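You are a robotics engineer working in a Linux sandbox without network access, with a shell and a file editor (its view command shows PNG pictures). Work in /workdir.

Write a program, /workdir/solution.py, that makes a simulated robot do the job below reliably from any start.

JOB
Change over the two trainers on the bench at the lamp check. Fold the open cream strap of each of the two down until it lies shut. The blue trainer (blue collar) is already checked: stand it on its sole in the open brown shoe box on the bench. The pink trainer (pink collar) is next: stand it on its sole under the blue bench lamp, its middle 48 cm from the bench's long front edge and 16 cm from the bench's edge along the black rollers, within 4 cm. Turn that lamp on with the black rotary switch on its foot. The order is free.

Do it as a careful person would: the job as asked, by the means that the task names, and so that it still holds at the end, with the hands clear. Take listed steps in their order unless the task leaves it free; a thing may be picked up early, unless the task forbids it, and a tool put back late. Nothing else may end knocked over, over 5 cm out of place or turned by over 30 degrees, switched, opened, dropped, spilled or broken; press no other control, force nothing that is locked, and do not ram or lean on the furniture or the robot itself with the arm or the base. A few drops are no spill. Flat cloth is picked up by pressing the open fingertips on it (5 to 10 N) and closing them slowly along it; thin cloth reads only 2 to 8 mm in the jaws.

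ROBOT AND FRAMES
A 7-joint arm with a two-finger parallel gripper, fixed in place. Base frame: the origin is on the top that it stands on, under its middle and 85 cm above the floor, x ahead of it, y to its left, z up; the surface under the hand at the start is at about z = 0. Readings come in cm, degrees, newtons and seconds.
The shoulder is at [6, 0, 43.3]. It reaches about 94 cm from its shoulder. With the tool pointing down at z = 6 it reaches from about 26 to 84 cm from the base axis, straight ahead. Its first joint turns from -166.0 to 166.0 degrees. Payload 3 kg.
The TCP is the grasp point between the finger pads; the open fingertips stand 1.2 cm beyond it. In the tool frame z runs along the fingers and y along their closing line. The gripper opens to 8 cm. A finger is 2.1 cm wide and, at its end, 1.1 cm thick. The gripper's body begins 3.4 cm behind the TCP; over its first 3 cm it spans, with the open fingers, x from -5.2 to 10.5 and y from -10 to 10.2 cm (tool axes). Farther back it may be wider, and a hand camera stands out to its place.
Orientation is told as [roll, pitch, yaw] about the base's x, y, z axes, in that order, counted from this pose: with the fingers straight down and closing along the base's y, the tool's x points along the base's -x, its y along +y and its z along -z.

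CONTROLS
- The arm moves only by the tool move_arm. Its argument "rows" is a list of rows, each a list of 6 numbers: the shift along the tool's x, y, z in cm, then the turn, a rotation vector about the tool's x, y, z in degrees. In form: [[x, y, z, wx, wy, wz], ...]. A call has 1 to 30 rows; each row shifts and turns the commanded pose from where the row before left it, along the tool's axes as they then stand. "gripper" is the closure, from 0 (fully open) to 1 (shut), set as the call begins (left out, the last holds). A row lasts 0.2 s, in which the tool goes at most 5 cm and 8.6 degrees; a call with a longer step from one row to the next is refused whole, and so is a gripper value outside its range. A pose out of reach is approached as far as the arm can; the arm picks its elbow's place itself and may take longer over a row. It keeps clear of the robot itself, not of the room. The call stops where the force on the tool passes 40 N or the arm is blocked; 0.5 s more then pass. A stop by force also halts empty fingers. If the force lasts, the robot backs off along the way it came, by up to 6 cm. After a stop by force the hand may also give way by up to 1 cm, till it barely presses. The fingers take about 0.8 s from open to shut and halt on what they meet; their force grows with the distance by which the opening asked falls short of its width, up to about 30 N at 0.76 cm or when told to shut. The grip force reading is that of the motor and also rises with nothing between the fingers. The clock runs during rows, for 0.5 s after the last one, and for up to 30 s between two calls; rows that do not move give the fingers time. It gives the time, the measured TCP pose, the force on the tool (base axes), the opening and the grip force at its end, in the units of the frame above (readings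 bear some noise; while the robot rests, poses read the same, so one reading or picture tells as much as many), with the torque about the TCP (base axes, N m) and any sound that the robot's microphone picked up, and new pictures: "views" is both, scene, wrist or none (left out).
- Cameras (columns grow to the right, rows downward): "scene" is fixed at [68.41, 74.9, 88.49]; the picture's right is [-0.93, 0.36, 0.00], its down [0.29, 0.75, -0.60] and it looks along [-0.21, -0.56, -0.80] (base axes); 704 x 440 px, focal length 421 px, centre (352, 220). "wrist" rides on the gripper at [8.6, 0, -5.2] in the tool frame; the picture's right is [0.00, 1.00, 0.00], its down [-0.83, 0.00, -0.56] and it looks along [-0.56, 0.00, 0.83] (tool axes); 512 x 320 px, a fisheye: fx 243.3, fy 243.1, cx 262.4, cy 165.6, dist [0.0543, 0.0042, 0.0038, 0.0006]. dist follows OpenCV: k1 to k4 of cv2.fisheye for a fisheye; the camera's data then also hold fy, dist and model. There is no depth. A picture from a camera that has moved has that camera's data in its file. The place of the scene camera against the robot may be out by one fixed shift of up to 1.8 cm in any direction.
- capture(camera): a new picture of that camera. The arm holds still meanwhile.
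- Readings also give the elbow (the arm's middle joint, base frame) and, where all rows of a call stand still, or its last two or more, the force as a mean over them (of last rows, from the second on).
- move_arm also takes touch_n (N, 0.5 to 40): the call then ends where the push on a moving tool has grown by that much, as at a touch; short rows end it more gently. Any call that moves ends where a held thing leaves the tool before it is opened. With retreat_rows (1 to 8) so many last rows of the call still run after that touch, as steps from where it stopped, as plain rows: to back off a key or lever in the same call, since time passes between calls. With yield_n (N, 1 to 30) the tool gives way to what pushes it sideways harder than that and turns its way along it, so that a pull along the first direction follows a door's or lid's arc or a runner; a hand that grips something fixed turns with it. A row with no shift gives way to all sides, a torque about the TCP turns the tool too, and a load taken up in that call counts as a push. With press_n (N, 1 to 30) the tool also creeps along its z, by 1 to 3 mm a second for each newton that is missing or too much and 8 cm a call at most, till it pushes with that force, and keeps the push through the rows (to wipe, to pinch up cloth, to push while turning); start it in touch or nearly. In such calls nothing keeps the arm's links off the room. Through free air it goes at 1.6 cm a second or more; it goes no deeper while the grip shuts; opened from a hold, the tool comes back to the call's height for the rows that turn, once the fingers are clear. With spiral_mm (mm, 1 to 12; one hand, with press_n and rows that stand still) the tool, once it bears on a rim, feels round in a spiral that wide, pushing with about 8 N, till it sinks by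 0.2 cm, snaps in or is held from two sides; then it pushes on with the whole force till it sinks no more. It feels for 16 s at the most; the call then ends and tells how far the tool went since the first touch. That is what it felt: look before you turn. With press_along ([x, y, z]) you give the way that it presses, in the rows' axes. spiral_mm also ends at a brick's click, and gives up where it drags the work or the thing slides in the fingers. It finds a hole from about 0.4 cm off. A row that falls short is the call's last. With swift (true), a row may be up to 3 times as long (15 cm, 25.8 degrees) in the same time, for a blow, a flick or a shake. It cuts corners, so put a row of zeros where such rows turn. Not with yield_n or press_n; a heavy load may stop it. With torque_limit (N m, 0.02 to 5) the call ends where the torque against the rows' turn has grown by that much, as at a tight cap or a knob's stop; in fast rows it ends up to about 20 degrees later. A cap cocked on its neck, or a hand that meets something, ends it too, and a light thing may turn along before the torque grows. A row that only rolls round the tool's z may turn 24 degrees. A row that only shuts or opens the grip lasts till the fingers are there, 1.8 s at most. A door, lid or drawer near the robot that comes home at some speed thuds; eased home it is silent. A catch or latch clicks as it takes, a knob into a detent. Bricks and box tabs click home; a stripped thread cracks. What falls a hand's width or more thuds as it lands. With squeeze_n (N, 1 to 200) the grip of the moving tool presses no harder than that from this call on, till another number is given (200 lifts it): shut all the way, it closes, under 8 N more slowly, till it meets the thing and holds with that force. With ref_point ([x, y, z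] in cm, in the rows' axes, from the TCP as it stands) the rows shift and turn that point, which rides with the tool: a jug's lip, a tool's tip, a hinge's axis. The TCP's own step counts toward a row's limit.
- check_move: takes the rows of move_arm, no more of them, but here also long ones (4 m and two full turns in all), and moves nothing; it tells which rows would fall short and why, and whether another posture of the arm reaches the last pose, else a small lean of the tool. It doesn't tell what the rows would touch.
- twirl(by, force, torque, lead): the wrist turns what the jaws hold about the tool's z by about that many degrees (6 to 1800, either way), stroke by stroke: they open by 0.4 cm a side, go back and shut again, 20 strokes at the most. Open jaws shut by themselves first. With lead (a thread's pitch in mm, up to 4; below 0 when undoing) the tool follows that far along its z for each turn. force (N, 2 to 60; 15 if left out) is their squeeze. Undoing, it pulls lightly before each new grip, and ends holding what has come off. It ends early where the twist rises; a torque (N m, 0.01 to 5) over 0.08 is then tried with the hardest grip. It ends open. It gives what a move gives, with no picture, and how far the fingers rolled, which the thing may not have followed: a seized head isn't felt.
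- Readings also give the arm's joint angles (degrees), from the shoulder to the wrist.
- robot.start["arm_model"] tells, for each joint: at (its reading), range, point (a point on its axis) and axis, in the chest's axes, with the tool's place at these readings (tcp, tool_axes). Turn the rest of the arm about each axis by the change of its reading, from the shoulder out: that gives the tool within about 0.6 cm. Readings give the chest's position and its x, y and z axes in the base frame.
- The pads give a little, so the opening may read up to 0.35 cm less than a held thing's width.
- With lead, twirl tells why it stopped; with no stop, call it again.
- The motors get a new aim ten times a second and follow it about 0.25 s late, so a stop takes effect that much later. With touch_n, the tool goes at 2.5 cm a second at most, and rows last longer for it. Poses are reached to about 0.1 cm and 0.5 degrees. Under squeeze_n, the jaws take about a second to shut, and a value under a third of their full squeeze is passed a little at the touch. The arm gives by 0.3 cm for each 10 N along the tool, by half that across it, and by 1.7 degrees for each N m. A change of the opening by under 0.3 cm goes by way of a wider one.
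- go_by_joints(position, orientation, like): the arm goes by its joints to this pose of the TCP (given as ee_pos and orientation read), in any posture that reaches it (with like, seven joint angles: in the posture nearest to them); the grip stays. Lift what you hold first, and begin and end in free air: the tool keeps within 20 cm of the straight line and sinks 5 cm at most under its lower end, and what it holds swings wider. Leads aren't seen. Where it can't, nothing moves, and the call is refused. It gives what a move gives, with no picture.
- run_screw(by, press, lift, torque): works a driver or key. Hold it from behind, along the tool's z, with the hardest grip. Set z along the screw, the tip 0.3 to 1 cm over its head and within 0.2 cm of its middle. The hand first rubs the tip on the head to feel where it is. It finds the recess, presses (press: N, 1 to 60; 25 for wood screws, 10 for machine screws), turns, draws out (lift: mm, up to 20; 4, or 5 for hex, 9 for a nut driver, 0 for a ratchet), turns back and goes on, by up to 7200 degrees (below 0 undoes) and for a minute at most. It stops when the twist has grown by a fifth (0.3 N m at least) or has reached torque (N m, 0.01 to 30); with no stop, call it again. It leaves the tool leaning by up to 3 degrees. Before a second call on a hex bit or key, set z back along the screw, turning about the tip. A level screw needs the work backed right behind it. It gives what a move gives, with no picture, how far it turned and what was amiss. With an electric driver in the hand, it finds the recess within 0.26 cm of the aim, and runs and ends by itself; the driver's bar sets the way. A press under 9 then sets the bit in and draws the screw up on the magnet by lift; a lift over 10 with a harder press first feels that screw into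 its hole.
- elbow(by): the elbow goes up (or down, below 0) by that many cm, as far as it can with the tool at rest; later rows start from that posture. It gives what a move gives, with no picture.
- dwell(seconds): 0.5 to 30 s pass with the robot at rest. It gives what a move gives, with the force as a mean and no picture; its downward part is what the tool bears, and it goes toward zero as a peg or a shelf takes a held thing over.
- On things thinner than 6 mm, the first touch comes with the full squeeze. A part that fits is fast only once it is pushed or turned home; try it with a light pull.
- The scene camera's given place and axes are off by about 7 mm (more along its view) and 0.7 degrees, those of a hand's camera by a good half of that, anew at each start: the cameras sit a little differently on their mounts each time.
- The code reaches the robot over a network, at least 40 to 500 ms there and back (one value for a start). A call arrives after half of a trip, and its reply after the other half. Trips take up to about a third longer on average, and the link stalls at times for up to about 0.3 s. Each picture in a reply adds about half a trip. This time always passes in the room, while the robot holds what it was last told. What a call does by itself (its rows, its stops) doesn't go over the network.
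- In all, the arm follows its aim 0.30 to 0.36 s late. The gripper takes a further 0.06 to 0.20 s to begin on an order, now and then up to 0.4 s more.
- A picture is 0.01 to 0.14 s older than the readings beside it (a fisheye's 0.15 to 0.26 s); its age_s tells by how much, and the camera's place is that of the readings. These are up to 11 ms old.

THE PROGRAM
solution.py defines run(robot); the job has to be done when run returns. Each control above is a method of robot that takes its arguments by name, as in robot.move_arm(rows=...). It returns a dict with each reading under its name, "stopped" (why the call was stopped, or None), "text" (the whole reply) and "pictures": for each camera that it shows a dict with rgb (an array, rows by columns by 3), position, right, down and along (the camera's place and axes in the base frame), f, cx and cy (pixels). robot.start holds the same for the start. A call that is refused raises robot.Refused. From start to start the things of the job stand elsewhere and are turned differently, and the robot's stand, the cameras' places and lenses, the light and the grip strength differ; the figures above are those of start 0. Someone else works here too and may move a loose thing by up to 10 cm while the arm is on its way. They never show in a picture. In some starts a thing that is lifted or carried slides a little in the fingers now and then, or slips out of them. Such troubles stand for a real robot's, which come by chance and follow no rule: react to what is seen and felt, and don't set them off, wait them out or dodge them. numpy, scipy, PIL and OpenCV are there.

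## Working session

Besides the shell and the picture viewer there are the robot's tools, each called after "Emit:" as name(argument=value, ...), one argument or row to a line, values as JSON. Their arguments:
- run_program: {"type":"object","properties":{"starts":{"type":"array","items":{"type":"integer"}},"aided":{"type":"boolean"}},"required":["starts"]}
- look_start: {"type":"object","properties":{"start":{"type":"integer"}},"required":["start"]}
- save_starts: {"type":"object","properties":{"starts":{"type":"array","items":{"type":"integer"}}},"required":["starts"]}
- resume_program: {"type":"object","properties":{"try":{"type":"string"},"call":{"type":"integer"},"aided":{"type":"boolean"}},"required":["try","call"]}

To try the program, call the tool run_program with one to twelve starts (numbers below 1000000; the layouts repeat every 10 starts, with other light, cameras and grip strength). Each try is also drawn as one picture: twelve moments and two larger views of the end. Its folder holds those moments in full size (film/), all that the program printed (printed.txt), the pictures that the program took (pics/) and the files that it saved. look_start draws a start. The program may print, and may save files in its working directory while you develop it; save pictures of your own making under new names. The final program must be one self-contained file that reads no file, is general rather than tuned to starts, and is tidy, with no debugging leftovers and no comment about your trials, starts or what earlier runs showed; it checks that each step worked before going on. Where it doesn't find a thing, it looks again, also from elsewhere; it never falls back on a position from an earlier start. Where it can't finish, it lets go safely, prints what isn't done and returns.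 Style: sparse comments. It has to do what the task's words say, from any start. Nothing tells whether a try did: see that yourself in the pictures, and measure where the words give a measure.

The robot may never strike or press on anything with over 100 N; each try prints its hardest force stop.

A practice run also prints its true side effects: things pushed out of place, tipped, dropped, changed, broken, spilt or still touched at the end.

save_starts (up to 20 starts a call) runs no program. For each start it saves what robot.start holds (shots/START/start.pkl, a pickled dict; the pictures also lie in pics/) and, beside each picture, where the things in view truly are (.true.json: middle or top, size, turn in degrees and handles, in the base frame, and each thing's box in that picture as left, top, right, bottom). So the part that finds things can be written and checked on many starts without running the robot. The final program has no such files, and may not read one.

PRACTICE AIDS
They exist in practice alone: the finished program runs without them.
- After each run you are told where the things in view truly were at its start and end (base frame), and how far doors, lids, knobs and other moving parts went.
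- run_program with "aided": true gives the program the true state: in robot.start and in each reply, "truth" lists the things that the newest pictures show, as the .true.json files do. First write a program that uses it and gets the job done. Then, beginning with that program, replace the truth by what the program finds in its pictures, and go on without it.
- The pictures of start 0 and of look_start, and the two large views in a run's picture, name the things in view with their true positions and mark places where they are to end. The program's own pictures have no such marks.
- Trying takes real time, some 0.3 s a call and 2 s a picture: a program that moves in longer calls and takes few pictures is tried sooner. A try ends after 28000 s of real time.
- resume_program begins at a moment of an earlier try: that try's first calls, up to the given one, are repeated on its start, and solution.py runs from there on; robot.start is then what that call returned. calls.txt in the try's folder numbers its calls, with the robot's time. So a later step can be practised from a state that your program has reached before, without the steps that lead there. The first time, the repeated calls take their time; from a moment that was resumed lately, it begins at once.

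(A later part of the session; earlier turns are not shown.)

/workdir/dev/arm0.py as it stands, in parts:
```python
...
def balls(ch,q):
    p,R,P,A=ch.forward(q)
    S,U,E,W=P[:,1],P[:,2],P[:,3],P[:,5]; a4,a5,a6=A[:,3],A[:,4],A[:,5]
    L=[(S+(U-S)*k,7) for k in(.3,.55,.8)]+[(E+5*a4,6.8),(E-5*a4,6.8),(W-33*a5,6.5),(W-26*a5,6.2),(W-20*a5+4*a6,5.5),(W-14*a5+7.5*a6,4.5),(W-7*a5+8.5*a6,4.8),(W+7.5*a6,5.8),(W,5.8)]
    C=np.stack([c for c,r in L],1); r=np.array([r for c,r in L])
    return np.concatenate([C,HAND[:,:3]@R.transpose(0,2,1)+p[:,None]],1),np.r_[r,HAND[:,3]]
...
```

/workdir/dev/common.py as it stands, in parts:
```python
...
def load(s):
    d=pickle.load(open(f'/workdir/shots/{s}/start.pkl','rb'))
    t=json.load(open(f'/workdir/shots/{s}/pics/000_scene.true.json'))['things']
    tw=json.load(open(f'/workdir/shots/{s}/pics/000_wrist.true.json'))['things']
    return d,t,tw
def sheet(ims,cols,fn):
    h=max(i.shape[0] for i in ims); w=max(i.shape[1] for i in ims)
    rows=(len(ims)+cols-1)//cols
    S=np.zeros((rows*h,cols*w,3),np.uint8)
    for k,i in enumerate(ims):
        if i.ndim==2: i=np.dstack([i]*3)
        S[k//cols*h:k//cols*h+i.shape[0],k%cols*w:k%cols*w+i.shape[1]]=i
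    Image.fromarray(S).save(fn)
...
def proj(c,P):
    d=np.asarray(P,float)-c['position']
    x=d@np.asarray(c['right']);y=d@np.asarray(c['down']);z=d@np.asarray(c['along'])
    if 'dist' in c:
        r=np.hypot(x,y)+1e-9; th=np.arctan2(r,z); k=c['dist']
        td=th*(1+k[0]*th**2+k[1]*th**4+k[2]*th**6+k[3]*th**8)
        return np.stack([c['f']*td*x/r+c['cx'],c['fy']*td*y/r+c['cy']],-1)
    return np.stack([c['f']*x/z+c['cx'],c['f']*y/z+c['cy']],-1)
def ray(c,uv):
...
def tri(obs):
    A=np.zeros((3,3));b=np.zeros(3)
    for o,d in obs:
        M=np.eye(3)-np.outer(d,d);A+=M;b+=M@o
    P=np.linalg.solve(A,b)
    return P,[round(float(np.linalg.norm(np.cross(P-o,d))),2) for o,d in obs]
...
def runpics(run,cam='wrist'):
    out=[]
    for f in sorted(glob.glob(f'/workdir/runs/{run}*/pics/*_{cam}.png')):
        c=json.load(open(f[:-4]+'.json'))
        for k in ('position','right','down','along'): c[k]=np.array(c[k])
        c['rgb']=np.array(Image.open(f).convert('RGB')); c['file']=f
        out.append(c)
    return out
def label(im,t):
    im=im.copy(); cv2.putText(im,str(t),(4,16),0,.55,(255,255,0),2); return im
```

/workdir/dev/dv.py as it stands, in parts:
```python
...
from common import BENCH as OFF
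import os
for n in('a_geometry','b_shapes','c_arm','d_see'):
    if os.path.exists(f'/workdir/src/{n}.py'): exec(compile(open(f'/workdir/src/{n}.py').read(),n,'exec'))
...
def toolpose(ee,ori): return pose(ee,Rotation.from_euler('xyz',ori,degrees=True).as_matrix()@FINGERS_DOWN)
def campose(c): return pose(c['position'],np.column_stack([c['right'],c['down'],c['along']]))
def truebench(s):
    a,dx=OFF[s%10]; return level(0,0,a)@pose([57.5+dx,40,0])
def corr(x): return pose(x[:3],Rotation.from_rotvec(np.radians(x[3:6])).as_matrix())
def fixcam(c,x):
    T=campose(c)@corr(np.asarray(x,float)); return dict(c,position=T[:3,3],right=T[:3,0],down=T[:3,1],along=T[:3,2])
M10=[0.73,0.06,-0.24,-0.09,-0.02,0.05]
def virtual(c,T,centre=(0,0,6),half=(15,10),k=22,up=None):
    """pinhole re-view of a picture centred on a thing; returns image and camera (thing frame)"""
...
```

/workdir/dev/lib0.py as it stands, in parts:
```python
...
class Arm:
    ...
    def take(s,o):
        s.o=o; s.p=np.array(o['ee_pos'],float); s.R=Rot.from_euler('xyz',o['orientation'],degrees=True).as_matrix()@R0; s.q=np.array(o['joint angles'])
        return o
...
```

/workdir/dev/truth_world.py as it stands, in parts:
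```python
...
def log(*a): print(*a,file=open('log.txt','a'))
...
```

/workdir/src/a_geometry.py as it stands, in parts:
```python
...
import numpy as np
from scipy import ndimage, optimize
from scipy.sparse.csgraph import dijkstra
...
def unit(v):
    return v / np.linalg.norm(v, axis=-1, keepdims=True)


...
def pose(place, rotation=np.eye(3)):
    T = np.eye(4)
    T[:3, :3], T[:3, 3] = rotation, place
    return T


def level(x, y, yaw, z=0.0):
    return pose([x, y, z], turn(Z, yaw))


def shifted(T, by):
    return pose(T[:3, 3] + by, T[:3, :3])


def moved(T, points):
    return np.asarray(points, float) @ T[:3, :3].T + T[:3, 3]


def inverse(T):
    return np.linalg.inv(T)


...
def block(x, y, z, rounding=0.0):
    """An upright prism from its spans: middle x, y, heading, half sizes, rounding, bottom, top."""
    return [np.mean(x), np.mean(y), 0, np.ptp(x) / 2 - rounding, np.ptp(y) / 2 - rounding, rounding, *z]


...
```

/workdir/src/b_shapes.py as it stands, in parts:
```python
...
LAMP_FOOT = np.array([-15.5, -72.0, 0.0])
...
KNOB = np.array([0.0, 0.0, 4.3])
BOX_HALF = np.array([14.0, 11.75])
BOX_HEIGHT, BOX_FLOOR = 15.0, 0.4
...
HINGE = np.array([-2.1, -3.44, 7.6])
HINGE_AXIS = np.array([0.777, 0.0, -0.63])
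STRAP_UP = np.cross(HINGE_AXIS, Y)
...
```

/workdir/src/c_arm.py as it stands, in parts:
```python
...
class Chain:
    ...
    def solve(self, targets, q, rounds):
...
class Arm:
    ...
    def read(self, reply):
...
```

View /workdir/viz/a.png

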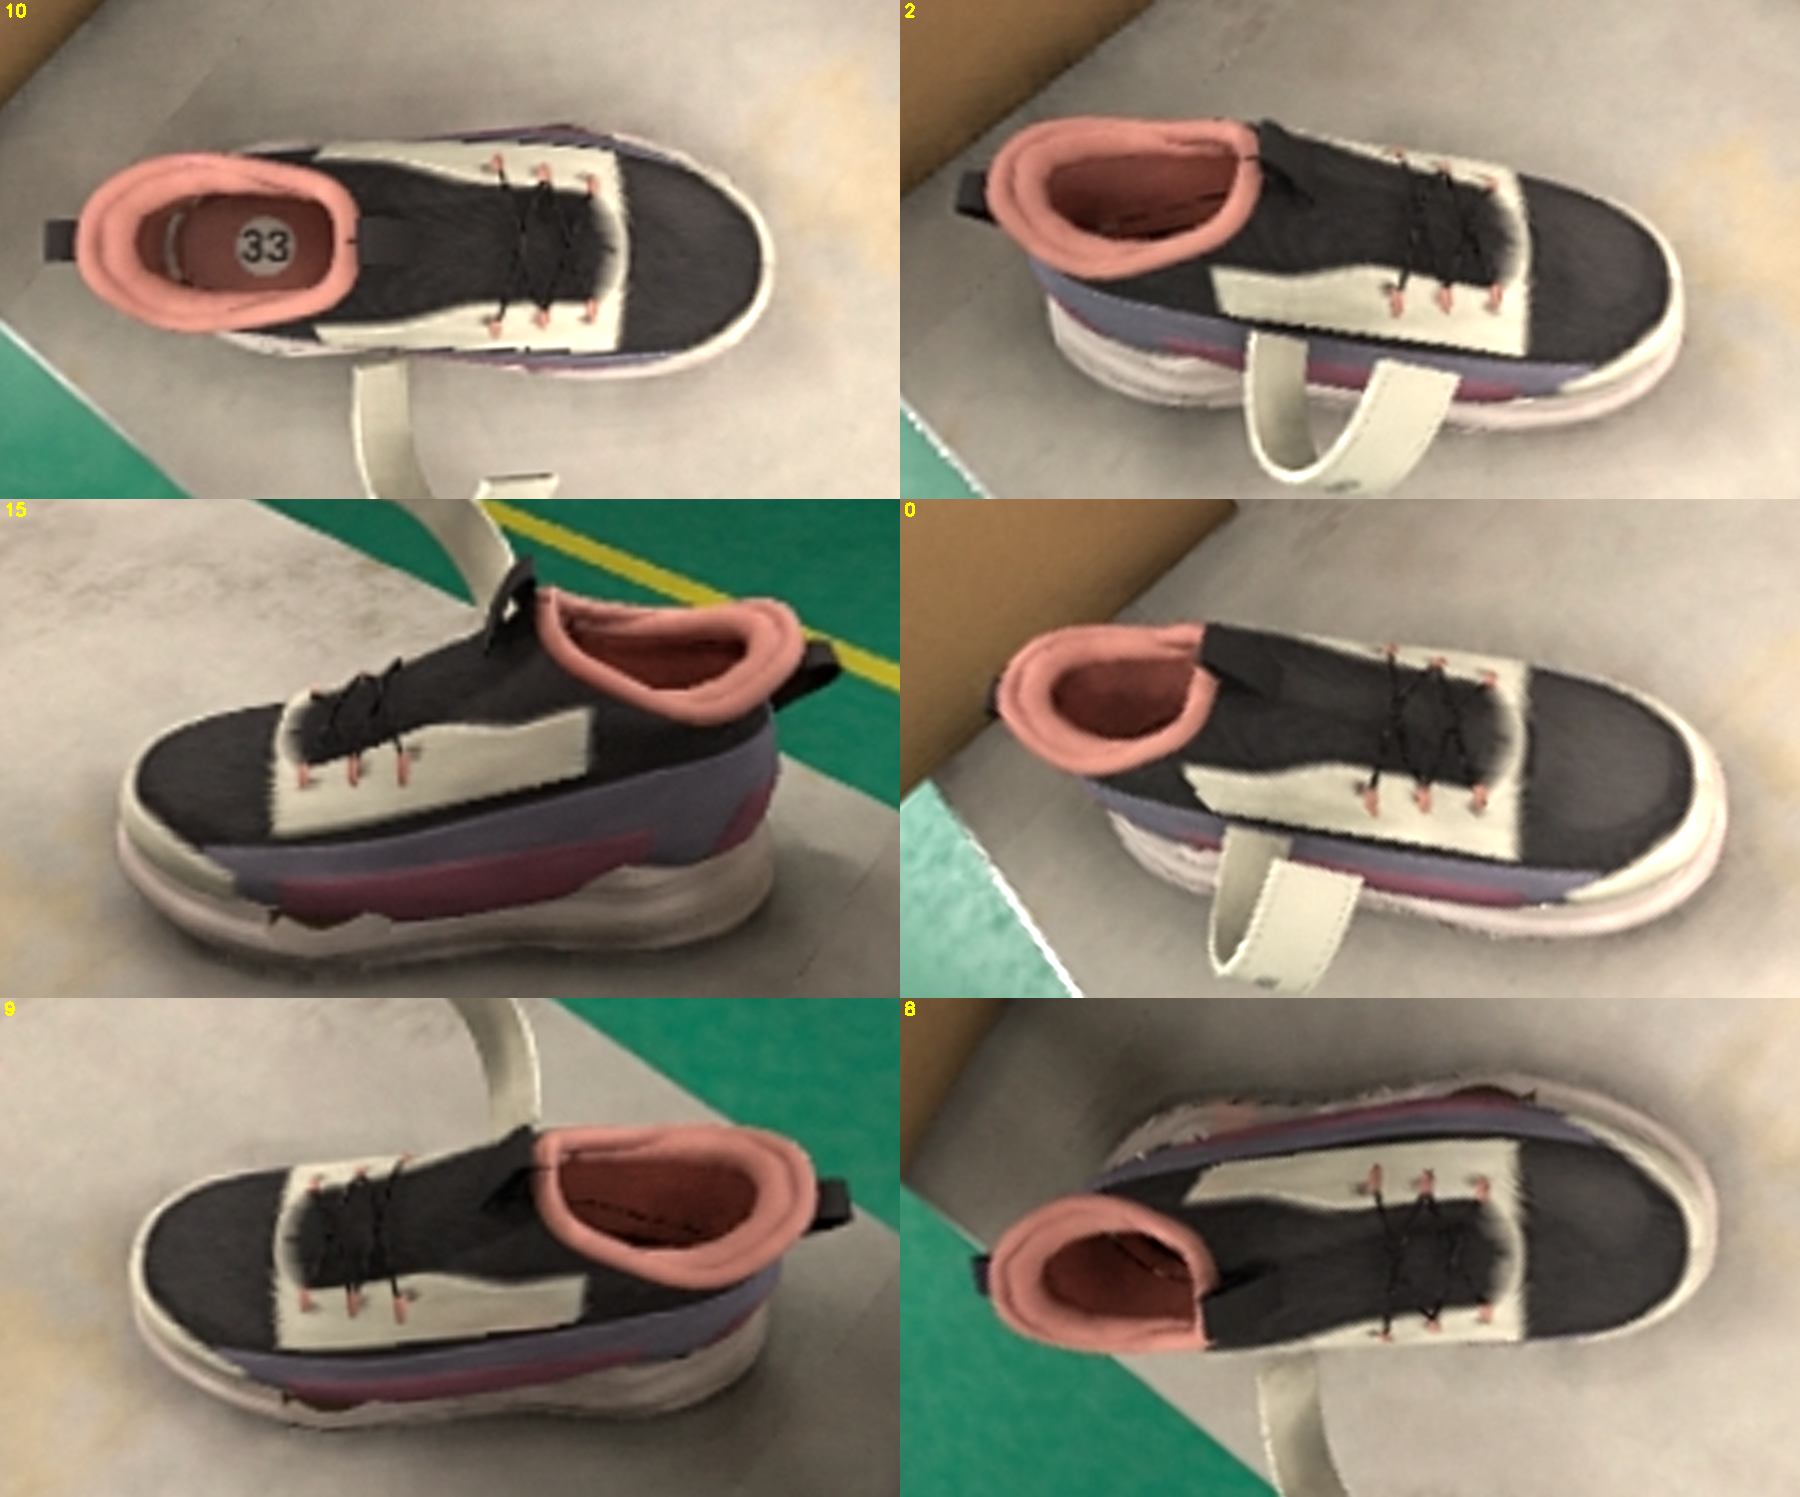

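```bash
cd /workdir; python3 - <<'E'
exec(open('/workdir/dev/dv.py').read())
P=[fixcam(c,M10) for c in runpics('003')]
T=level(45.2,25.7,-139)
V=[virtual(P[i],T,k=30,half=(15,8.333))[1] for i in (10,2,15,0,9,8)]
def t(name,L,R):
    obs=[]
    for pts,m in((L,1),(R,-1)):
        for u,v in pts:
            k=v//500*2+u//900; c=V[k]; M=np.array([1,m,1])
            obs.append((c['position']*M,ray(c,[u%900,v%500])*M))
    p,e=tri(obs); print(name,p,e)
t('A',[(587,772),(581,1320),(1205,1167)],[(1222,312),(1208,808)])
t('B',[(589,708),(586,1275),(1185,1200),(315,157)],[(1210,268),(1183,765),(313,325)])
t('C',[(274,835),(278,1348),(1518,1142),(615,153)],[(1528,355),(1520,858),(620,350)])
t('D',[(452,723),(447,1274),(1345,1212),(450,185)],[(1360,266),(1335,762),(440,305)])
t('E',[(305,762),(305,1287),(1480,1199),(590,195)],[(1490,283),(1480,785),(592,298)])
t('F',[(760,255),(1671,275),(1693,790),(135,780),(144,1255),(1686,1250)],[])
t('G',[(205,847),(222,1353),(1600,1140)],[(1597,364),(1610,868)])
t('H',[(628,250),(1530,245),(1528,735),(277,735),(274,1245),(1523,1255)],[])
t('cf',[(358,243),(1260,160),(538,603),(536,1165)],[])
t('cb',[(76,240),(988,185),(803,635),(817,1200),(997,695),(990,1268)],[])
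t('cs',[(200,153),(700,722),(705,1287),(1095,1196)],[(200,330),(1120,277),(1095,773)])
t('s1',[(237,893),(245,1376),(1570,1115)],[(1563,393),(1566,897)])
t('s2',[(620,866),(620,1365)],[(1205,358)])
t('s3',[(712,850),(715,1340)],[(1105,333)])
t('tab',[(46,240),(958,190),(838,660),(850,1198)],[])
E
```

```text
A [-3.87  3.07  7.96] [0.08, 0.13, 0.28, 0.2, 0.25]
B [-3.84  2.44  9.93] [0.05, 0.09, 0.33, 0.2, 0.18, 0.26, 0.21]
C [5.64 3.33 5.43] [0.15, 0.1, 0.05, 0.09, 0.17, 0.1, 0.1]
D [0.2  1.73 8.44] [0.26, 0.19, 0.5, 0.26, 0.26, 0.38, 0.45]
E [4.56 1.68 6.98] [0.03, 0.05, 0.23, 0.07, 0.14, 0.13, 0.11]
F [10.8  -0.4   4.34] [0.23, 0.21, 0.24, 0.12, 0.1, 0.19]
G [8.02 3.16 4.37] [0.31, 0.35, 0.05, 0.31, 0.34]
H [5.8  0.03 6.62] [0.06, 0.14, 0.23, 0.14, 0.08, 0.04]
cf [-2.35  0.13 11.95] [0.05, 0.09, 0.09, 0.07]
cb [-10.62   0.27  10.5 ] [0.08, 0.14, 0.34, 0.14, 0.31, 0.51]
cs [-7.09  2.58  9.55] [0.3, 0.06, 0.28, 0.27, 0.25, 0.59, 0.27]
s1 [7.03 3.88 3.35] [0.18, 0.27, 0.12, 0.32, 0.12]
s2 [-5.45  3.21  3.77] [0.07, 0.35, 0.42]
s3 [-8.95  2.18  3.36] [0.09, 0.3, 0.21]
tab [-11.7    0.22  10.01] [0.03, 0.07, 0.09, 0.11]
```

```bash
cd /workdir; python3 - <<'E'
exec(open('/workdir/dev/dv.py').read())
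P=[fixcam(c,M10) for c in runpics('003')]
R=[fixcam(r['pic'],M10) for r in pickle.load(open('runs/008_start10/rec.pkl','rb')) if r['cam']=='wrist']
def up(c,k=1.75): return cv2.resize(np.clip(c['rgb']*1.4,0,255).astype(np.uint8),None,fx=k,fy=k,interpolation=cv2.INTER_CUBIC)
sheet([label(up(c),n) for n,c in [(21,P[21]),(22,P[22]),(23,P[23]),(24,P[24]),('r7',R[7]),('r8',R[8])]],2,'viz/a.png')
# orthographic views of planes
def ortho(c,o,u,v,w,h,k):
    g=np.stack(np.meshgrid(np.arange(int(w*k)),np.arange(int(h*k))),-1)/k
    W=np.array(o)+g[...,:1]*np.array(u)+g[...,1:]*np.array(v)
    m=proj(c,W).astype(np.float32); im=cv2.remap(np.clip(c['rgb']*1.4,0,255).astype(np.uint8),m[...,0],m[...,1],cv2.INTER_CUBIC)
    return im
ims=[]
for c in (R[7],R[8],P[25]):
    im=ortho(c,[48,-32,10],[-1,0,0],[0,0,-1],12,11,40)
    for x in range(0,12): im[::6,x*40]=(255,255,0)
    for z in range(0,11): im[z*40,::6]=(255,255,0)
    ims.append(im)
sheet(ims,3,'viz/b.png')
E
```

```text
(no output)
```

View /workdir/viz/a.png

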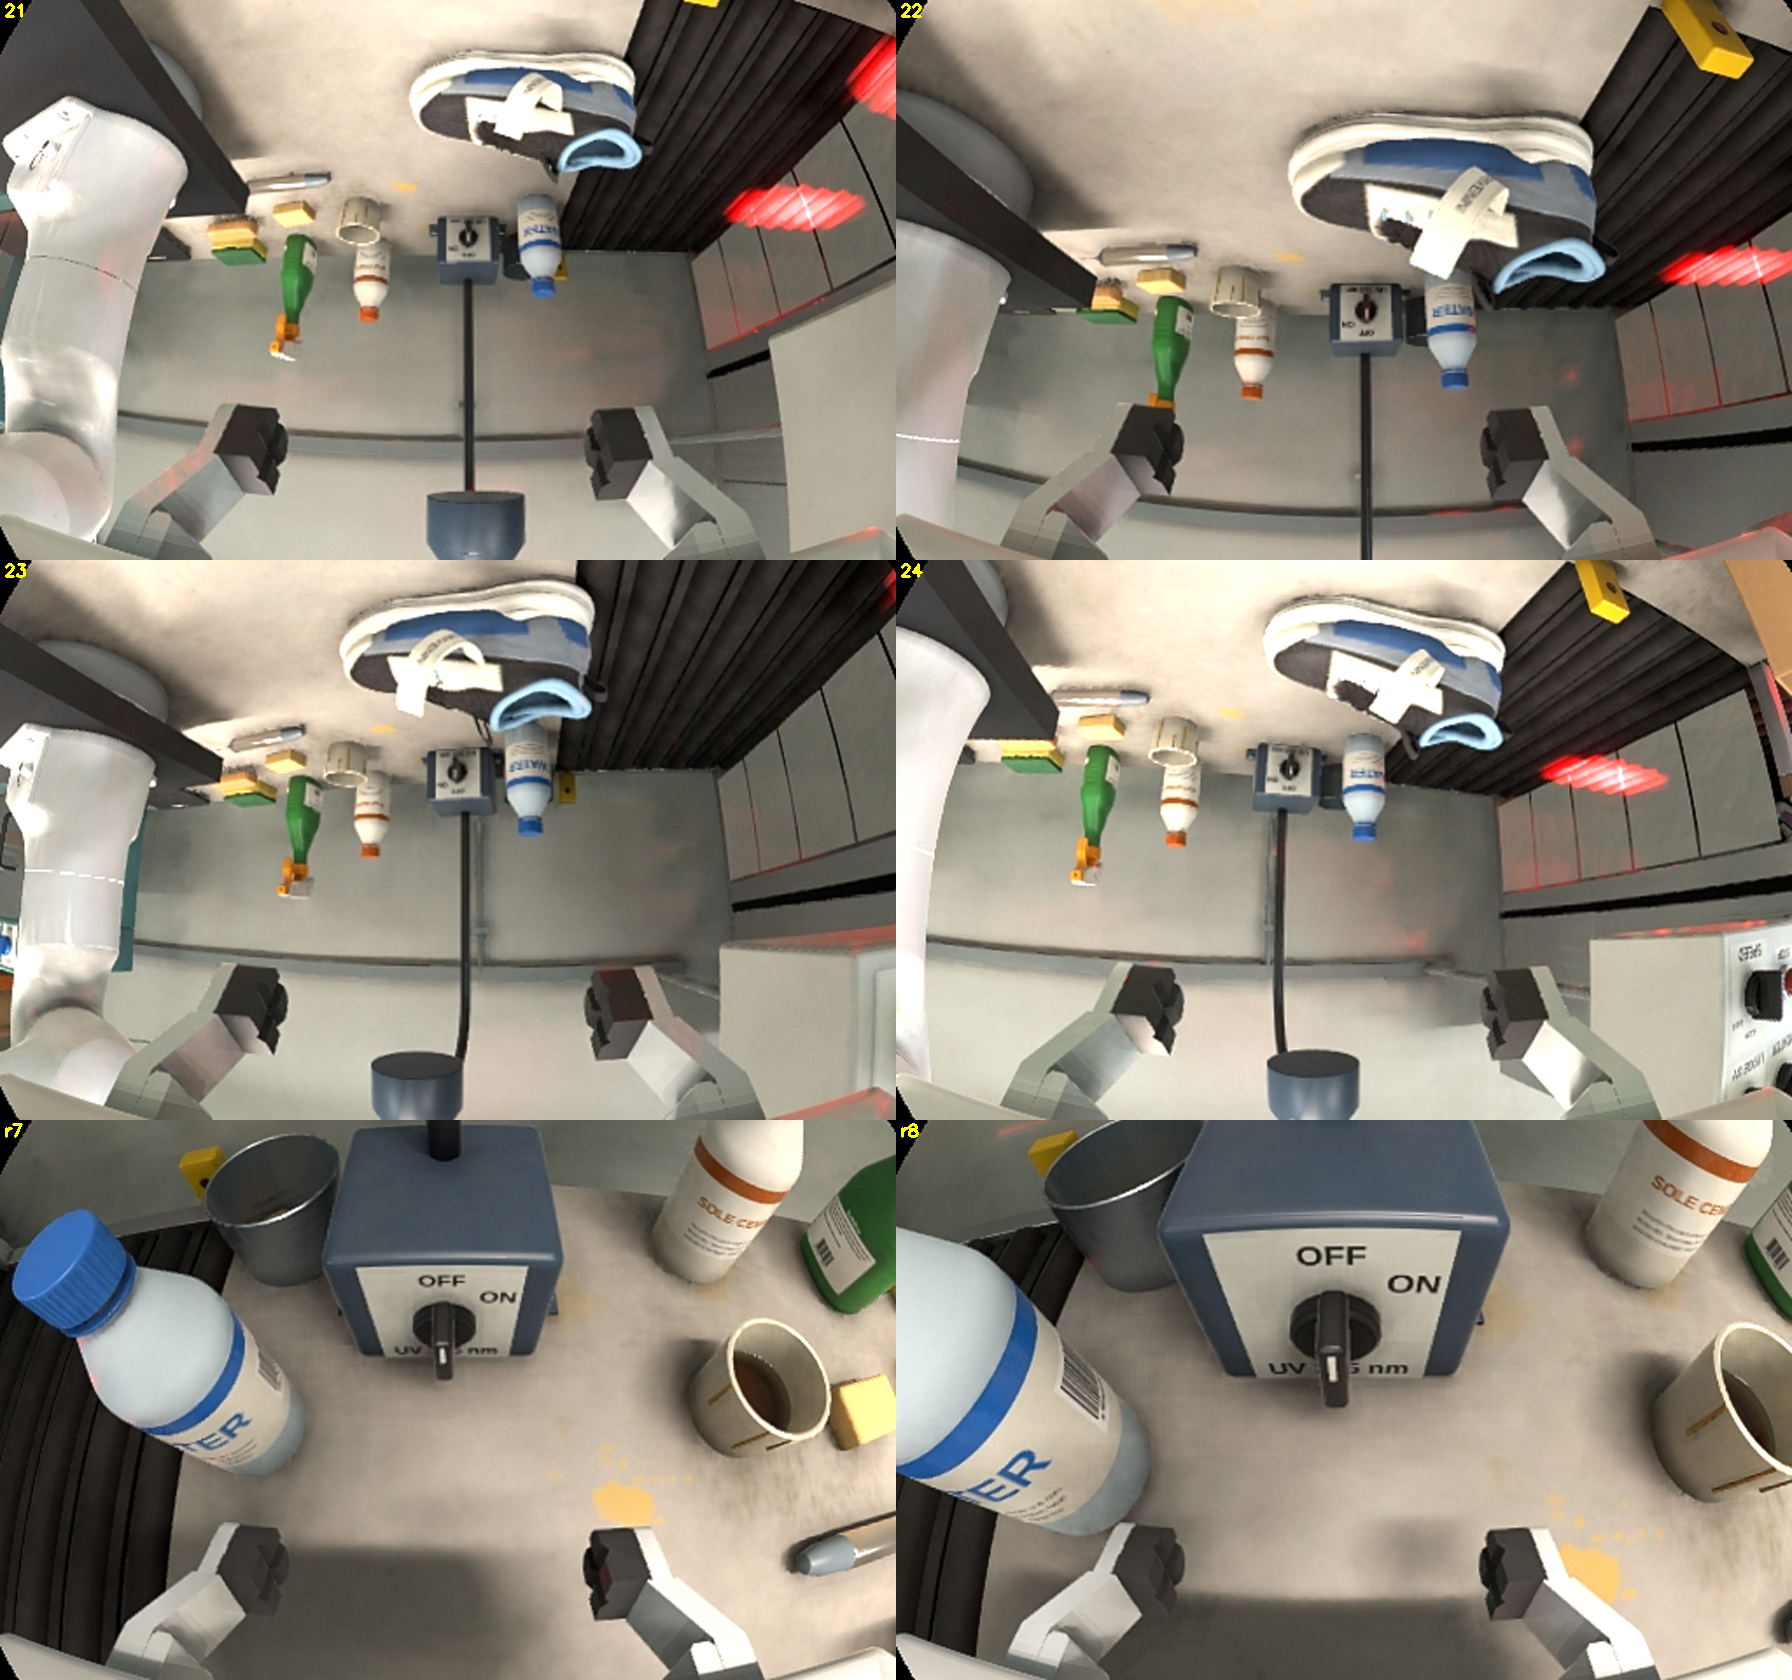

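View /workdir/viz/b.png

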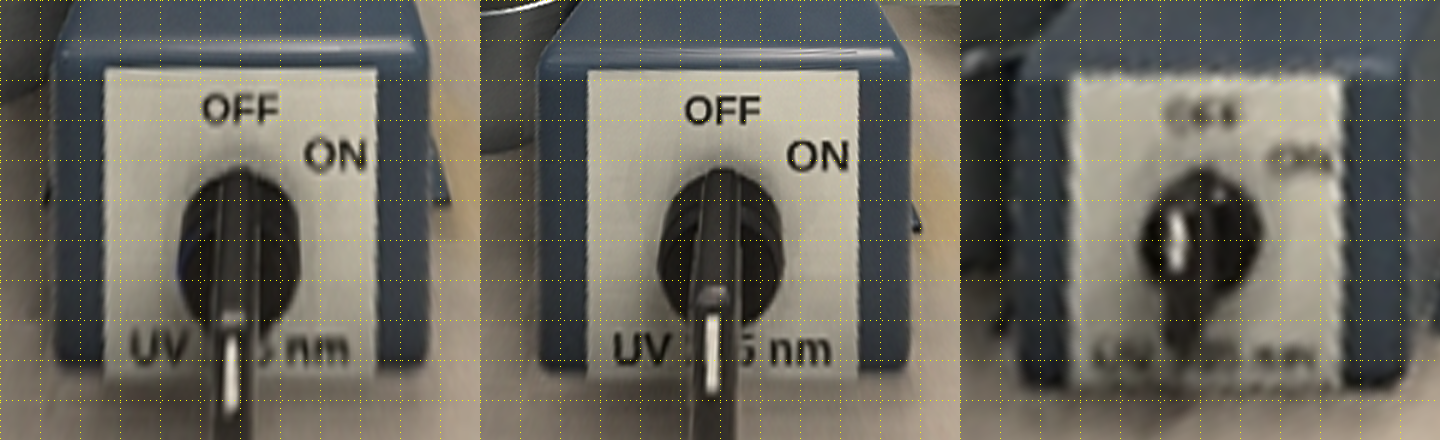

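```bash
cd /workdir; sed -i 's/^from scipy import ndimage, optimize$/from scipy.interpolate import CubicSpline/' src/a_geometry.py; sed -i 's/^import os$/import os\nfrom scipy import optimize, ndimage/' dev/dv.py
python3 - <<'E'
p='/workdir/src/a_geometry.py'; s=open(p).read()
s=s.replace('''def shifted(T, by):''','''def nudge(x):
    """The pose of a small shift and turn, given as six numbers."""
    return pose(x[:3], Rotation.from_rotvec(np.radians(x[3:6])).as_matrix())


def shifted(T, by):''')
open(p,'w').write(s)
E
cat > src/d_look.py <<'E'
# ---------------------------------------------------------------- looks of the things

LIGHT, DARK, BROWN, GREEN, YELLOW, BLUE, PINK = range(7)
BORDER = np.dtype([("place", "3f4"), ("side", "3f4"), ("normal", "3f4"), ("width", "f4"), ("colour", "i4")])


def border(corners, normal, colour, width, spacing, smooth=False):
    """Spots along a line on a surface that shows a colour to the line's left, for that width at least."""
    corners = np.array(corners, float)
    way = np.r_[0, np.cumsum(np.linalg.norm(np.diff(corners, axis=0), axis=1))]
    steps = np.linspace(0, way[-1], int(way[-1] / spacing) + 2)
    line = CubicSpline(way, corners)(steps) if smooth else np.array([np.interp(steps, way, c) for c in corners.T]).T
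    spots = np.zeros(len(line) - 1, BORDER)
    spots["place"] = (line[1:] + line[:-1]) / 2
    spots["normal"] = normal(spots["place"]) if callable(normal) else normal
    spots["side"] = unit(np.cross(spots["normal"], np.diff(line, axis=0)))
    spots["width"], spots["colour"] = width, colour
    return spots


def patch(middle, right, up, colour, width, spacing, sides="brtl"):
    """The bottom, right, top and left borders of a rectangle, given by its middle and half sides."""
    corners = np.array(middle) + np.array([[-1, -1], [1, -1], [1, 1], [-1, 1], [-1, -1]]) @ np.array([right, up])
    return np.concatenate([border(corners[k:k + 2], unit(np.cross(right, up)), colour, width, spacing)
                           for k in range(4) if "brtl"[k] in sides])


def disc(middle, right, up, colour, width, spacing):
    angles = np.linspace(0, 2 * np.pi, 17)[:, None]
    return border(middle + np.cos(angles) * right + np.sin(angles) * up, unit(np.cross(right, up)), colour, width, spacing)


def walls(middle, half, colour, width, spacing):
    """The four upright faces of a block."""
    return np.concatenate([patch(middle + out * half, np.cross(Z, out) * half, Z * half, colour, width, spacing)
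                           for out in (X, Y, -X, -Y)])


def with_mirror(spots):
    mirror = spots.copy()
    for field in ("place", "side", "normal"):
        mirror[field][:, 1] *= -1
    return np.concatenate([spots, mirror])


TRAINER_LINES = {
    "collar": [[-2.35, 0, 11.95], [-2.7, 1.5, 11.3], [-4.5, 2.4, 10.0], [-7.1, 2.7, 9.6], [-9.5, 2.0, 10.1], [-10.6, 0, 10.5]],
    "tongue": [[-3.85, 2.45, 9.9], [-2, 2.3, 9.0], [0.2, 1.73, 8.44], [4.56, 1.68, 7.0]],
    "panel": [[5.64, 3.33, 5.43], [1, 3.4, 6.4], [-3.87, 3.07, 7.96]],
    "vamp": [[5.8, 0, 6.62], [5.75, 2, 6.3], [5.64, 3.33, 5.43]],
    "toe": [[8.0, 3.16, 4.37], [9.9, 1.8, 4.4], [10.8, 0, 4.34]],
    "sole": [[-10.3, 0, 3.3], [-8.95, 2.4, 3.36], [-5.45, 3.2, 3.7], [-1.5, 3.7, 3.0], [3, 4.3, 2.8], [7.0, 3.9, 3.3]],
}


def trainer_look(collar):
    def outward(places):
        return unit(places - np.clip(places, [-7.5, 0, 3], [7, 0, 3]))

    def upright(places):
        return unit(outward(places) * [1, 1, 0] + 0.15 * Z)

    lines = TRAINER_LINES
    return with_mirror(np.concatenate([
        border(lines["collar"], Z, collar, 1.2, 0.5, True),
        border(lines["tongue"], outward, LIGHT, 1.0, 0.7, True),
        border(lines["panel"], outward, LIGHT, 1.0, 0.8, True),
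        border(lines["vamp"], outward, DARK, 0.8, 0.6, True),
        border(lines["toe"], outward, LIGHT, 1.6, 0.5, True),
        border(lines["sole"], upright, LIGHT, 1.6, 1.0, True)]))


def strap_look():
    """The two edges of a shut strap where it crosses the dark tongue."""
    middle = HINGE + 3.44 * Y
    arc = [middle + 3.65 * (np.cos(a) * STRAP_UP + np.sin(a) * Y) for a in np.linspace(-0.5, 0.5, 7)]
    return np.concatenate([border(line, lambda places: unit(places - middle), LIGHT, 0.8, 0.3)
                           for line in (arc + 1.1 * HINGE_AXIS, arc[::-1] - 1.1 * HINGE_AXIS)])


def bench_look():
    return np.concatenate([
        border([[22, 0, 0], [-75, 0, 0]], Z, LIGHT, 4, 2.5),
        border([[-75, 0, 0], [22, 0, 0]], Z, GREEN, 4, 2.5),
        border([[0, -28, 0], [0, -86, 0]], Z, DARK, 4, 1.2),
        border([[28, -28, 0], [5, -28, 0]], Z, DARK, 3, 1.5),
        border([[6, -86, 0], [28, -86, 0]], Z, DARK, 3, 1.5),
        walls(np.array([2.1, -27.6, 1.9]), np.array([1.5, 0.6, 1.9]), YELLOW, 1.2, 1.2),
        *[disc(np.array([x, -26.7, z]), -1.7 * X, 1.7 * Z, DARK, 1.5, 1.0)
          for x, z in ((11.6, 34), (11.6, 42.5), (18.8, 42.5))]])


def lamp_look():
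    return np.concatenate([
        patch([0, 0.05, 4.3], -3.4 * X, 3.95 * Z, LIGHT, 0.9, 0.7, "rtl"),
        disc(KNOB + 0.4 * Y, -1.5 * X, 1.5 * Z, DARK, 1.2, 0.6),
        patch([0, -0.3, 4.3], -4.5 * X, 4.3 * Z, DARK, 1.0, 1.2, "rl")])


def fingers_look():
    """Where the dark pads meet the open fingers, in the tool frame."""
    return with_mirror(np.concatenate([
        border([[1.05, 4.8, 1.1], [1.05, 4.8, -0.85]], X, LIGHT, 0.25, 0.15),
        border([[1.0, 4.8, -0.95], [-1.0, 4.8, -0.95]], unit(X - Y - Z), LIGHT, 0.25, 0.15)]))


def stand_look():
    return patch([-2.5, 5, 10], 17.5 * X, 17 * Y, DARK, 3, 2.5)


def box_look():
    return walls(Z * BOX_HEIGHT / 2, np.r_[BOX_HALF, BOX_HEIGHT / 2], BROWN, 3, 1.5)


E
cat > src/d_see.py <<'E'
# ---------------------------------------------------------------- seeing

def colour_maps(rgb):
    logs = np.log(cv2.GaussianBlur(rgb.astype(np.float32), (0, 0), 0.6) + 8)
    light = logs.mean(2)
    red, yellow = logs[..., 0] - logs[..., 1], logs[..., 1] - logs[..., 2]
    grey = (np.hypot(red, yellow) < 0.3) & (light > 4.2) & (logs.max(2) < 5.5)
    if grey.mean() > 0.02:
        red, yellow = red - np.median(red[grey]), yellow - np.median(yellow[grey])

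    def over(value, low, high):
        return np.clip((value - low) / (high - low), 0, 1)

    return np.stack([1.3 * light, -1.3 * light,
                     over(yellow, 0.12, 0.3) * over(red, 0.03, 0.12) * over(red - yellow, 0.15, 0.0) * over(yellow - red, 0.8, 0.55),
                     over(-red, 0.08, 0.4),
                     over(yellow, 0.5, 1.0),
                     over(-red - yellow, 0.15, 0.45) * over(-yellow, 0, 0.08),
                     over(red, 0.12, 0.33) * over(red - yellow, 0.03, 0.18) * over(red, 1.1, 0.8)])


class Picture:
    def __init__(self, data):
        self.data = data
        self.given = pose(data["position"], np.column_stack([data["right"], data["down"], data["along"]]))
        self.camera = self.given
        self.maps = colour_maps(data["rgb"])
        self.free = np.zeros(self.maps.shape[1:], np.uint8)
        self.free[1:-1, 1:-1] = 1

    def pixels(self, points):
        """Where points, given in the camera's frame, appear."""
        x, y, z = np.moveaxis(points, -1, 0)
        data = self.data
        if "dist" in data:
            r = np.hypot(x, y) + 1e-6
            angle = np.arctan2(r, z)
            scale = angle * np.polyval(np.float32([*data["dist"][::-1], 1]), angle * angle) / r
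        else:
            scale = 1 / np.maximum(z, 0.1)
        return np.stack([data["f"] * scale * x + data["cx"], data.get("fy", data["f"]) * scale * y + data["cy"]], -1)

    def cover(self, balls):
        """Leaves out the parts of the picture that these balls hide."""
        for centre, radius in zip(moved(inverse(self.camera), balls[:, :3]), balls[:, 3]):
            distance = np.linalg.norm(centre)
            if centre[2] > 0 and distance > 2 * radius:
                middle = np.clip(self.pixels(centre), -5000, 5000)
                cv2.circle(self.free, middle.astype(int).tolist(), int(self.data["f"] * radius / distance), 0, -1)

    def cells(self, uv):
        height, width = self.free.shape
        return np.clip(uv[..., 1] + 0.5, 0, height - 1).astype(np.int32) * width + \
            np.clip(uv[..., 0] + 0.5, 0, width - 1).astype(np.int32)

    def contrast(self, spots, poses, width):
        """For each pose of a thing and each spot: how well the border shows there, and how much the spot counts."""
        T = (inverse(self.camera) @ np.asarray(poses)).astype(np.float32)
        offset = spots["side"] * np.minimum(spots["width"], width)[:, None]
        rotation, place = T[:, :3, :3].transpose(0, 2, 1), T[:, None, :3, 3]
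        inner, outer = (self.cells(self.pixels((spots["place"] + way * offset) @ rotation + place)) for way in (1, -1))
        eye = -place @ T[:, :3, :3] - spots["place"]
        facing = np.einsum("kni,ni->kn", eye, spots["normal"]) / np.linalg.norm(eye, axis=2)
        first = spots["colour"] * self.free.size
        step = self.maps.take(first + inner) - self.maps.take(first + outer)
        return np.clip(step, -0.5, 1), np.clip(4 * facing - 0.4, 0, 1) * self.free.take(inner) * self.free.take(outer)

    def borders(self, spots, T, reach):
        """Seeks each spot's border within reach: the pixel where it is, the way across it and its weight."""
        T = inverse(self.camera) @ T
        points = moved(T, spots["place"])
        uv = self.pixels(points)
        side = self.pixels(moved(T, spots["place"] + 0.1 * spots["side"])) - uv
        along = self.pixels(moved(T, spots["place"] + 0.1 * np.cross(spots["side"], spots["normal"]))) - uv
        across = unit(along[:, ::-1] * [1, -1] + 1e-9)
        across *= np.sign((across * side).sum(1, keepdims=True))
        distance = np.linalg.norm(points, axis=1)
        steps = np.linspace(-1, 1, 21) * np.maximum(3.0, reach * self.data["f"] / distance)[:, None]
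        line = uv[:, None] + steps[..., None] * across[:, None]
        values = map_coordinates(self.maps, [np.repeat(spots["colour"], 21), *line.reshape(-1, 2).T[::-1]], order=1)
        rise = np.maximum(0, np.diff(values.reshape(-1, 21))) * np.hanning(22)[1:-1]
        middle = (rise ** 3 * (steps[:, 1:] + steps[:, :-1]) / 2).sum(1) / ((rise ** 3).sum(1) + 1e-9)
        facing = -(points * (spots["normal"] @ T[:3, :3].T)).sum(1) / distance
        weight = np.clip(4 * facing - 0.4, 0, 1) * self.free.take(self.cells(line[:, 4:-4])).min(1)
        sharp = np.lib.stride_tricks.sliding_window_view(rise, 5, 1).sum(2).max(1)
        return uv + middle[:, None] * across, across, weight * np.clip(sharp / 0.4, 0, 1) ** 2


def fit(views, doubt, reaches):
    """Finds the numbers x that put borders where the pictures show them.

    Each view is a picture, spots and a function of x that gives their thing's pose; doubt is how large x may be.
    """
    doubt = np.asarray(doubt, float)
    x = np.zeros(len(doubt))
    for reach in reaches:
        found = [picture.borders(spots, where(x), reach) for picture, spots, where in views]

        def misses(x):
            return np.concatenate([
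                ((picture.pixels(moved(inverse(picture.camera) @ where(x), spots["place"])) - uv) * across).sum(1)
                for (picture, spots, where), (uv, across, _) in zip(views, found)])

        weight = np.concatenate([w for _, _, w in found])
        miss = misses(x)
        J = np.column_stack([(misses(x + 0.01 * d) - miss) / 0.01 for d in np.diag(doubt)])
        step, noise = np.zeros(len(x)), 0.5 + 1.5 * reach
        for _ in range(5):
            w = weight / (1 + ((miss + J @ step) / noise) ** 2) / (2 * noise) ** 2
            step = -np.linalg.solve(J.T @ (w[:, None] * J) + np.eye(len(x)), J.T @ (w * miss) + x / doubt)
        x = x + step * doubt
    return x


E
sed -i 's/^from scipy.interpolate import CubicSpline$/from scipy.interpolate import CubicSpline\nfrom scipy.ndimage import map_coordinates/' src/a_geometry.py
sed -i "s/'c_arm','d_see'/'c_arm','d_look','d_see'/" dev/dv.py
cat >> dev/dv.py <<'E'
def show(p,items,k=2,gain=1.3,width=.5,roi=None):
    im=cv2.resize(np.clip(p.data['rgb']*gain*(.6+.4*p.free[...,None]),0,255).astype(np.uint8),None,fx=k,fy=k,interpolation=cv2.INTER_CUBIC)
    for spots,T in items:
        c,w=p.contrast(spots,[T],width); uv=p.pixels(moved(inverse(p.camera)@T,spots['place']))
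        for (u,v),ci,wi in zip(uv,c[0],w[0]):
            if wi>.3 and abs(u)<3000 and abs(v)<3000: cv2.circle(im,(int((u+.5)*k*16),int((v+.5)*k*16)),20,(0,255,0) if ci>.4 else (255,255,0) if ci>0.1 else (255,0,0),-1,cv2.LINE_AA,4)
    if roi is not None:
        x,y,w,h=[int(v*k) for v in roi]; im=cv2.copyMakeBorder(im,900,900,900,900,0)[y+900:y+900+h,x+900:x+900+w]
    return im
E
python3 - <<'E'
exec(open('/workdir/dev/dv.py').read())
P=[Picture(fixcam(c,M10)) for c in runpics('003')]
B=truebench(0); T=level(45.2,25.7,-139); T2=level(47.3,-3.4,-172)
items=[(bench_look(),B),(lamp_look(),B@pose(LAMP_FOOT)),(trainer_look(PINK),T),(trainer_look(BLUE),T2),(box_look(),level(76.8,31.6,177))]
d=load(10)[0]; c=d['pictures']['wrist']; mount=pose([8.63,-.02,-5.13],(inverse(toolpose(d['ee_pos'],d['orientation']))@campose(c))[:3,:3])
ims=[show(P[i],items+[(fingers_look(),P[i].camera@inverse(corr(np.array(M10)))@inverse(mount))],k=1.8) for i in (0,15,17,19,23,24)]
sheet(ims,2,'viz/a.png')
E
```

```text
(no output)
```

View /workdir/viz/a.png

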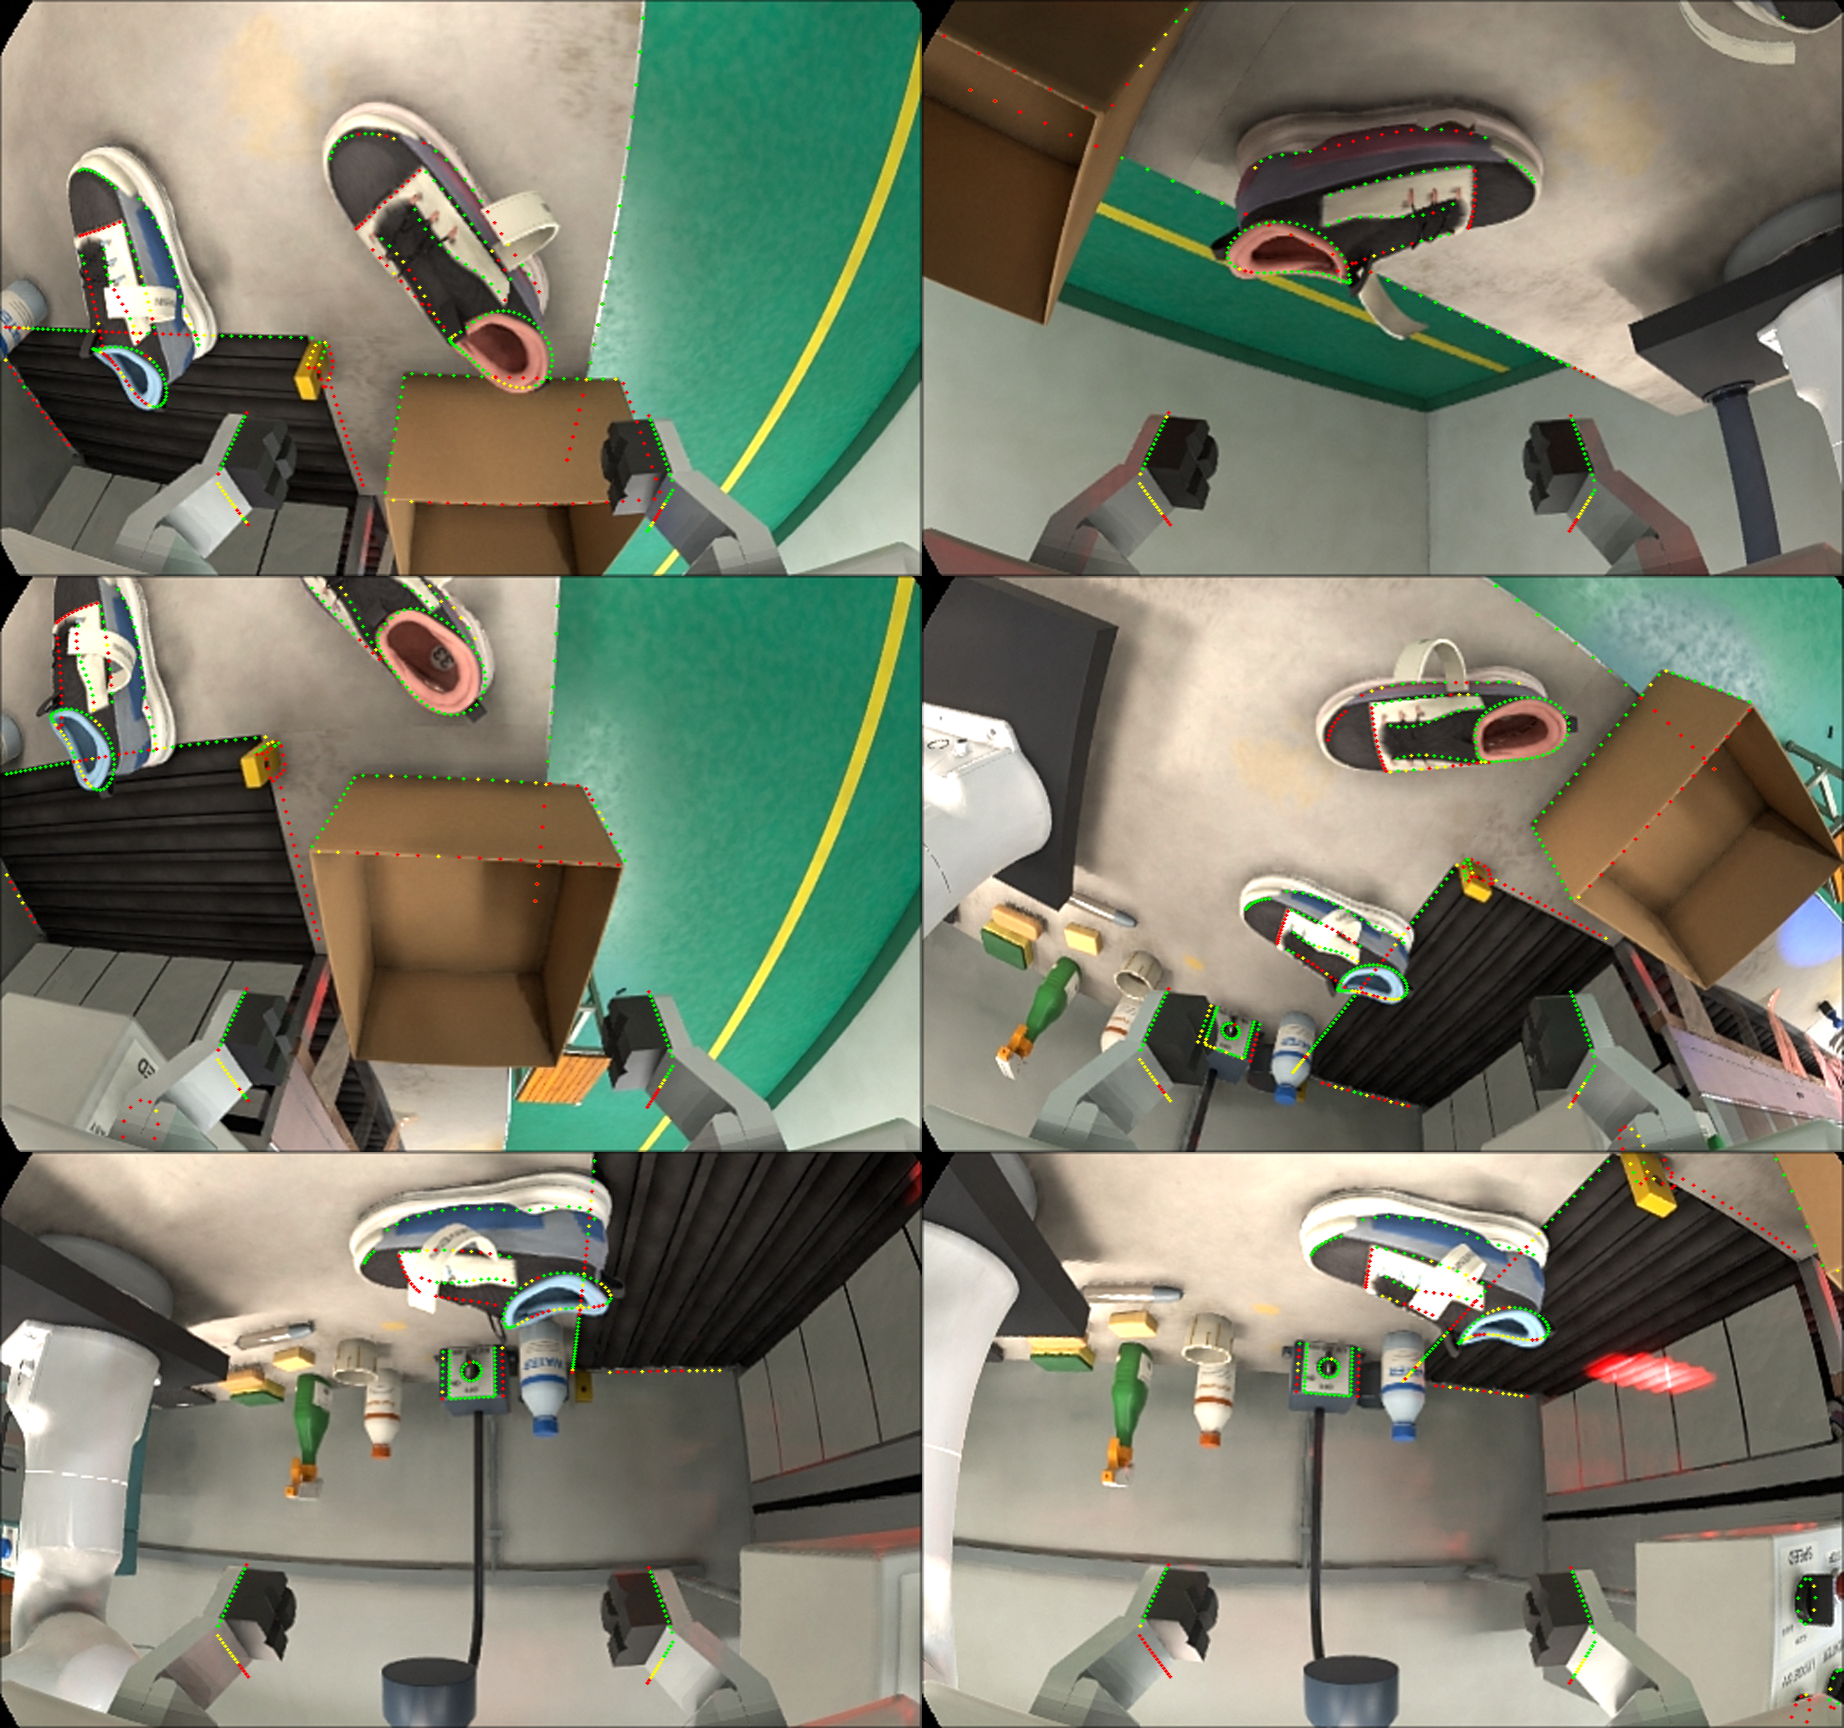

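```bash
cd /workdir; python3 - <<'E'
exec(open('/workdir/dev/dv.py').read())
P=runpics('003')
avg=np.median([c['rgb'] for c in P],0).astype(np.uint8)
R=[r for r in pickle.load(open('runs/008_start10/rec.pkl','rb')) if r['cam']=='wrist']
shut=np.median([r['pic']['rgb'] for r in R if r['w']<.2],0).astype(np.uint8)
k=8
A=cv2.resize(np.clip(avg[220:300,110:180]*1.5,0,255).astype(np.uint8),None,fx=k,fy=k,interpolation=cv2.INTER_CUBIC)
B=cv2.resize(np.clip(avg[220:300,320:390]*1.5,0,255).astype(np.uint8),None,fx=k,fy=k,interpolation=cv2.INTER_CUBIC)
C=cv2.resize(np.clip(shut[220:300,205:275]*1.5,0,255).astype(np.uint8),None,fx=k,fy=k,interpolation=cv2.INTER_CUBIC)
sheet([A,B,C],3,'viz/a.png')
E
```

```text
(no output)
```

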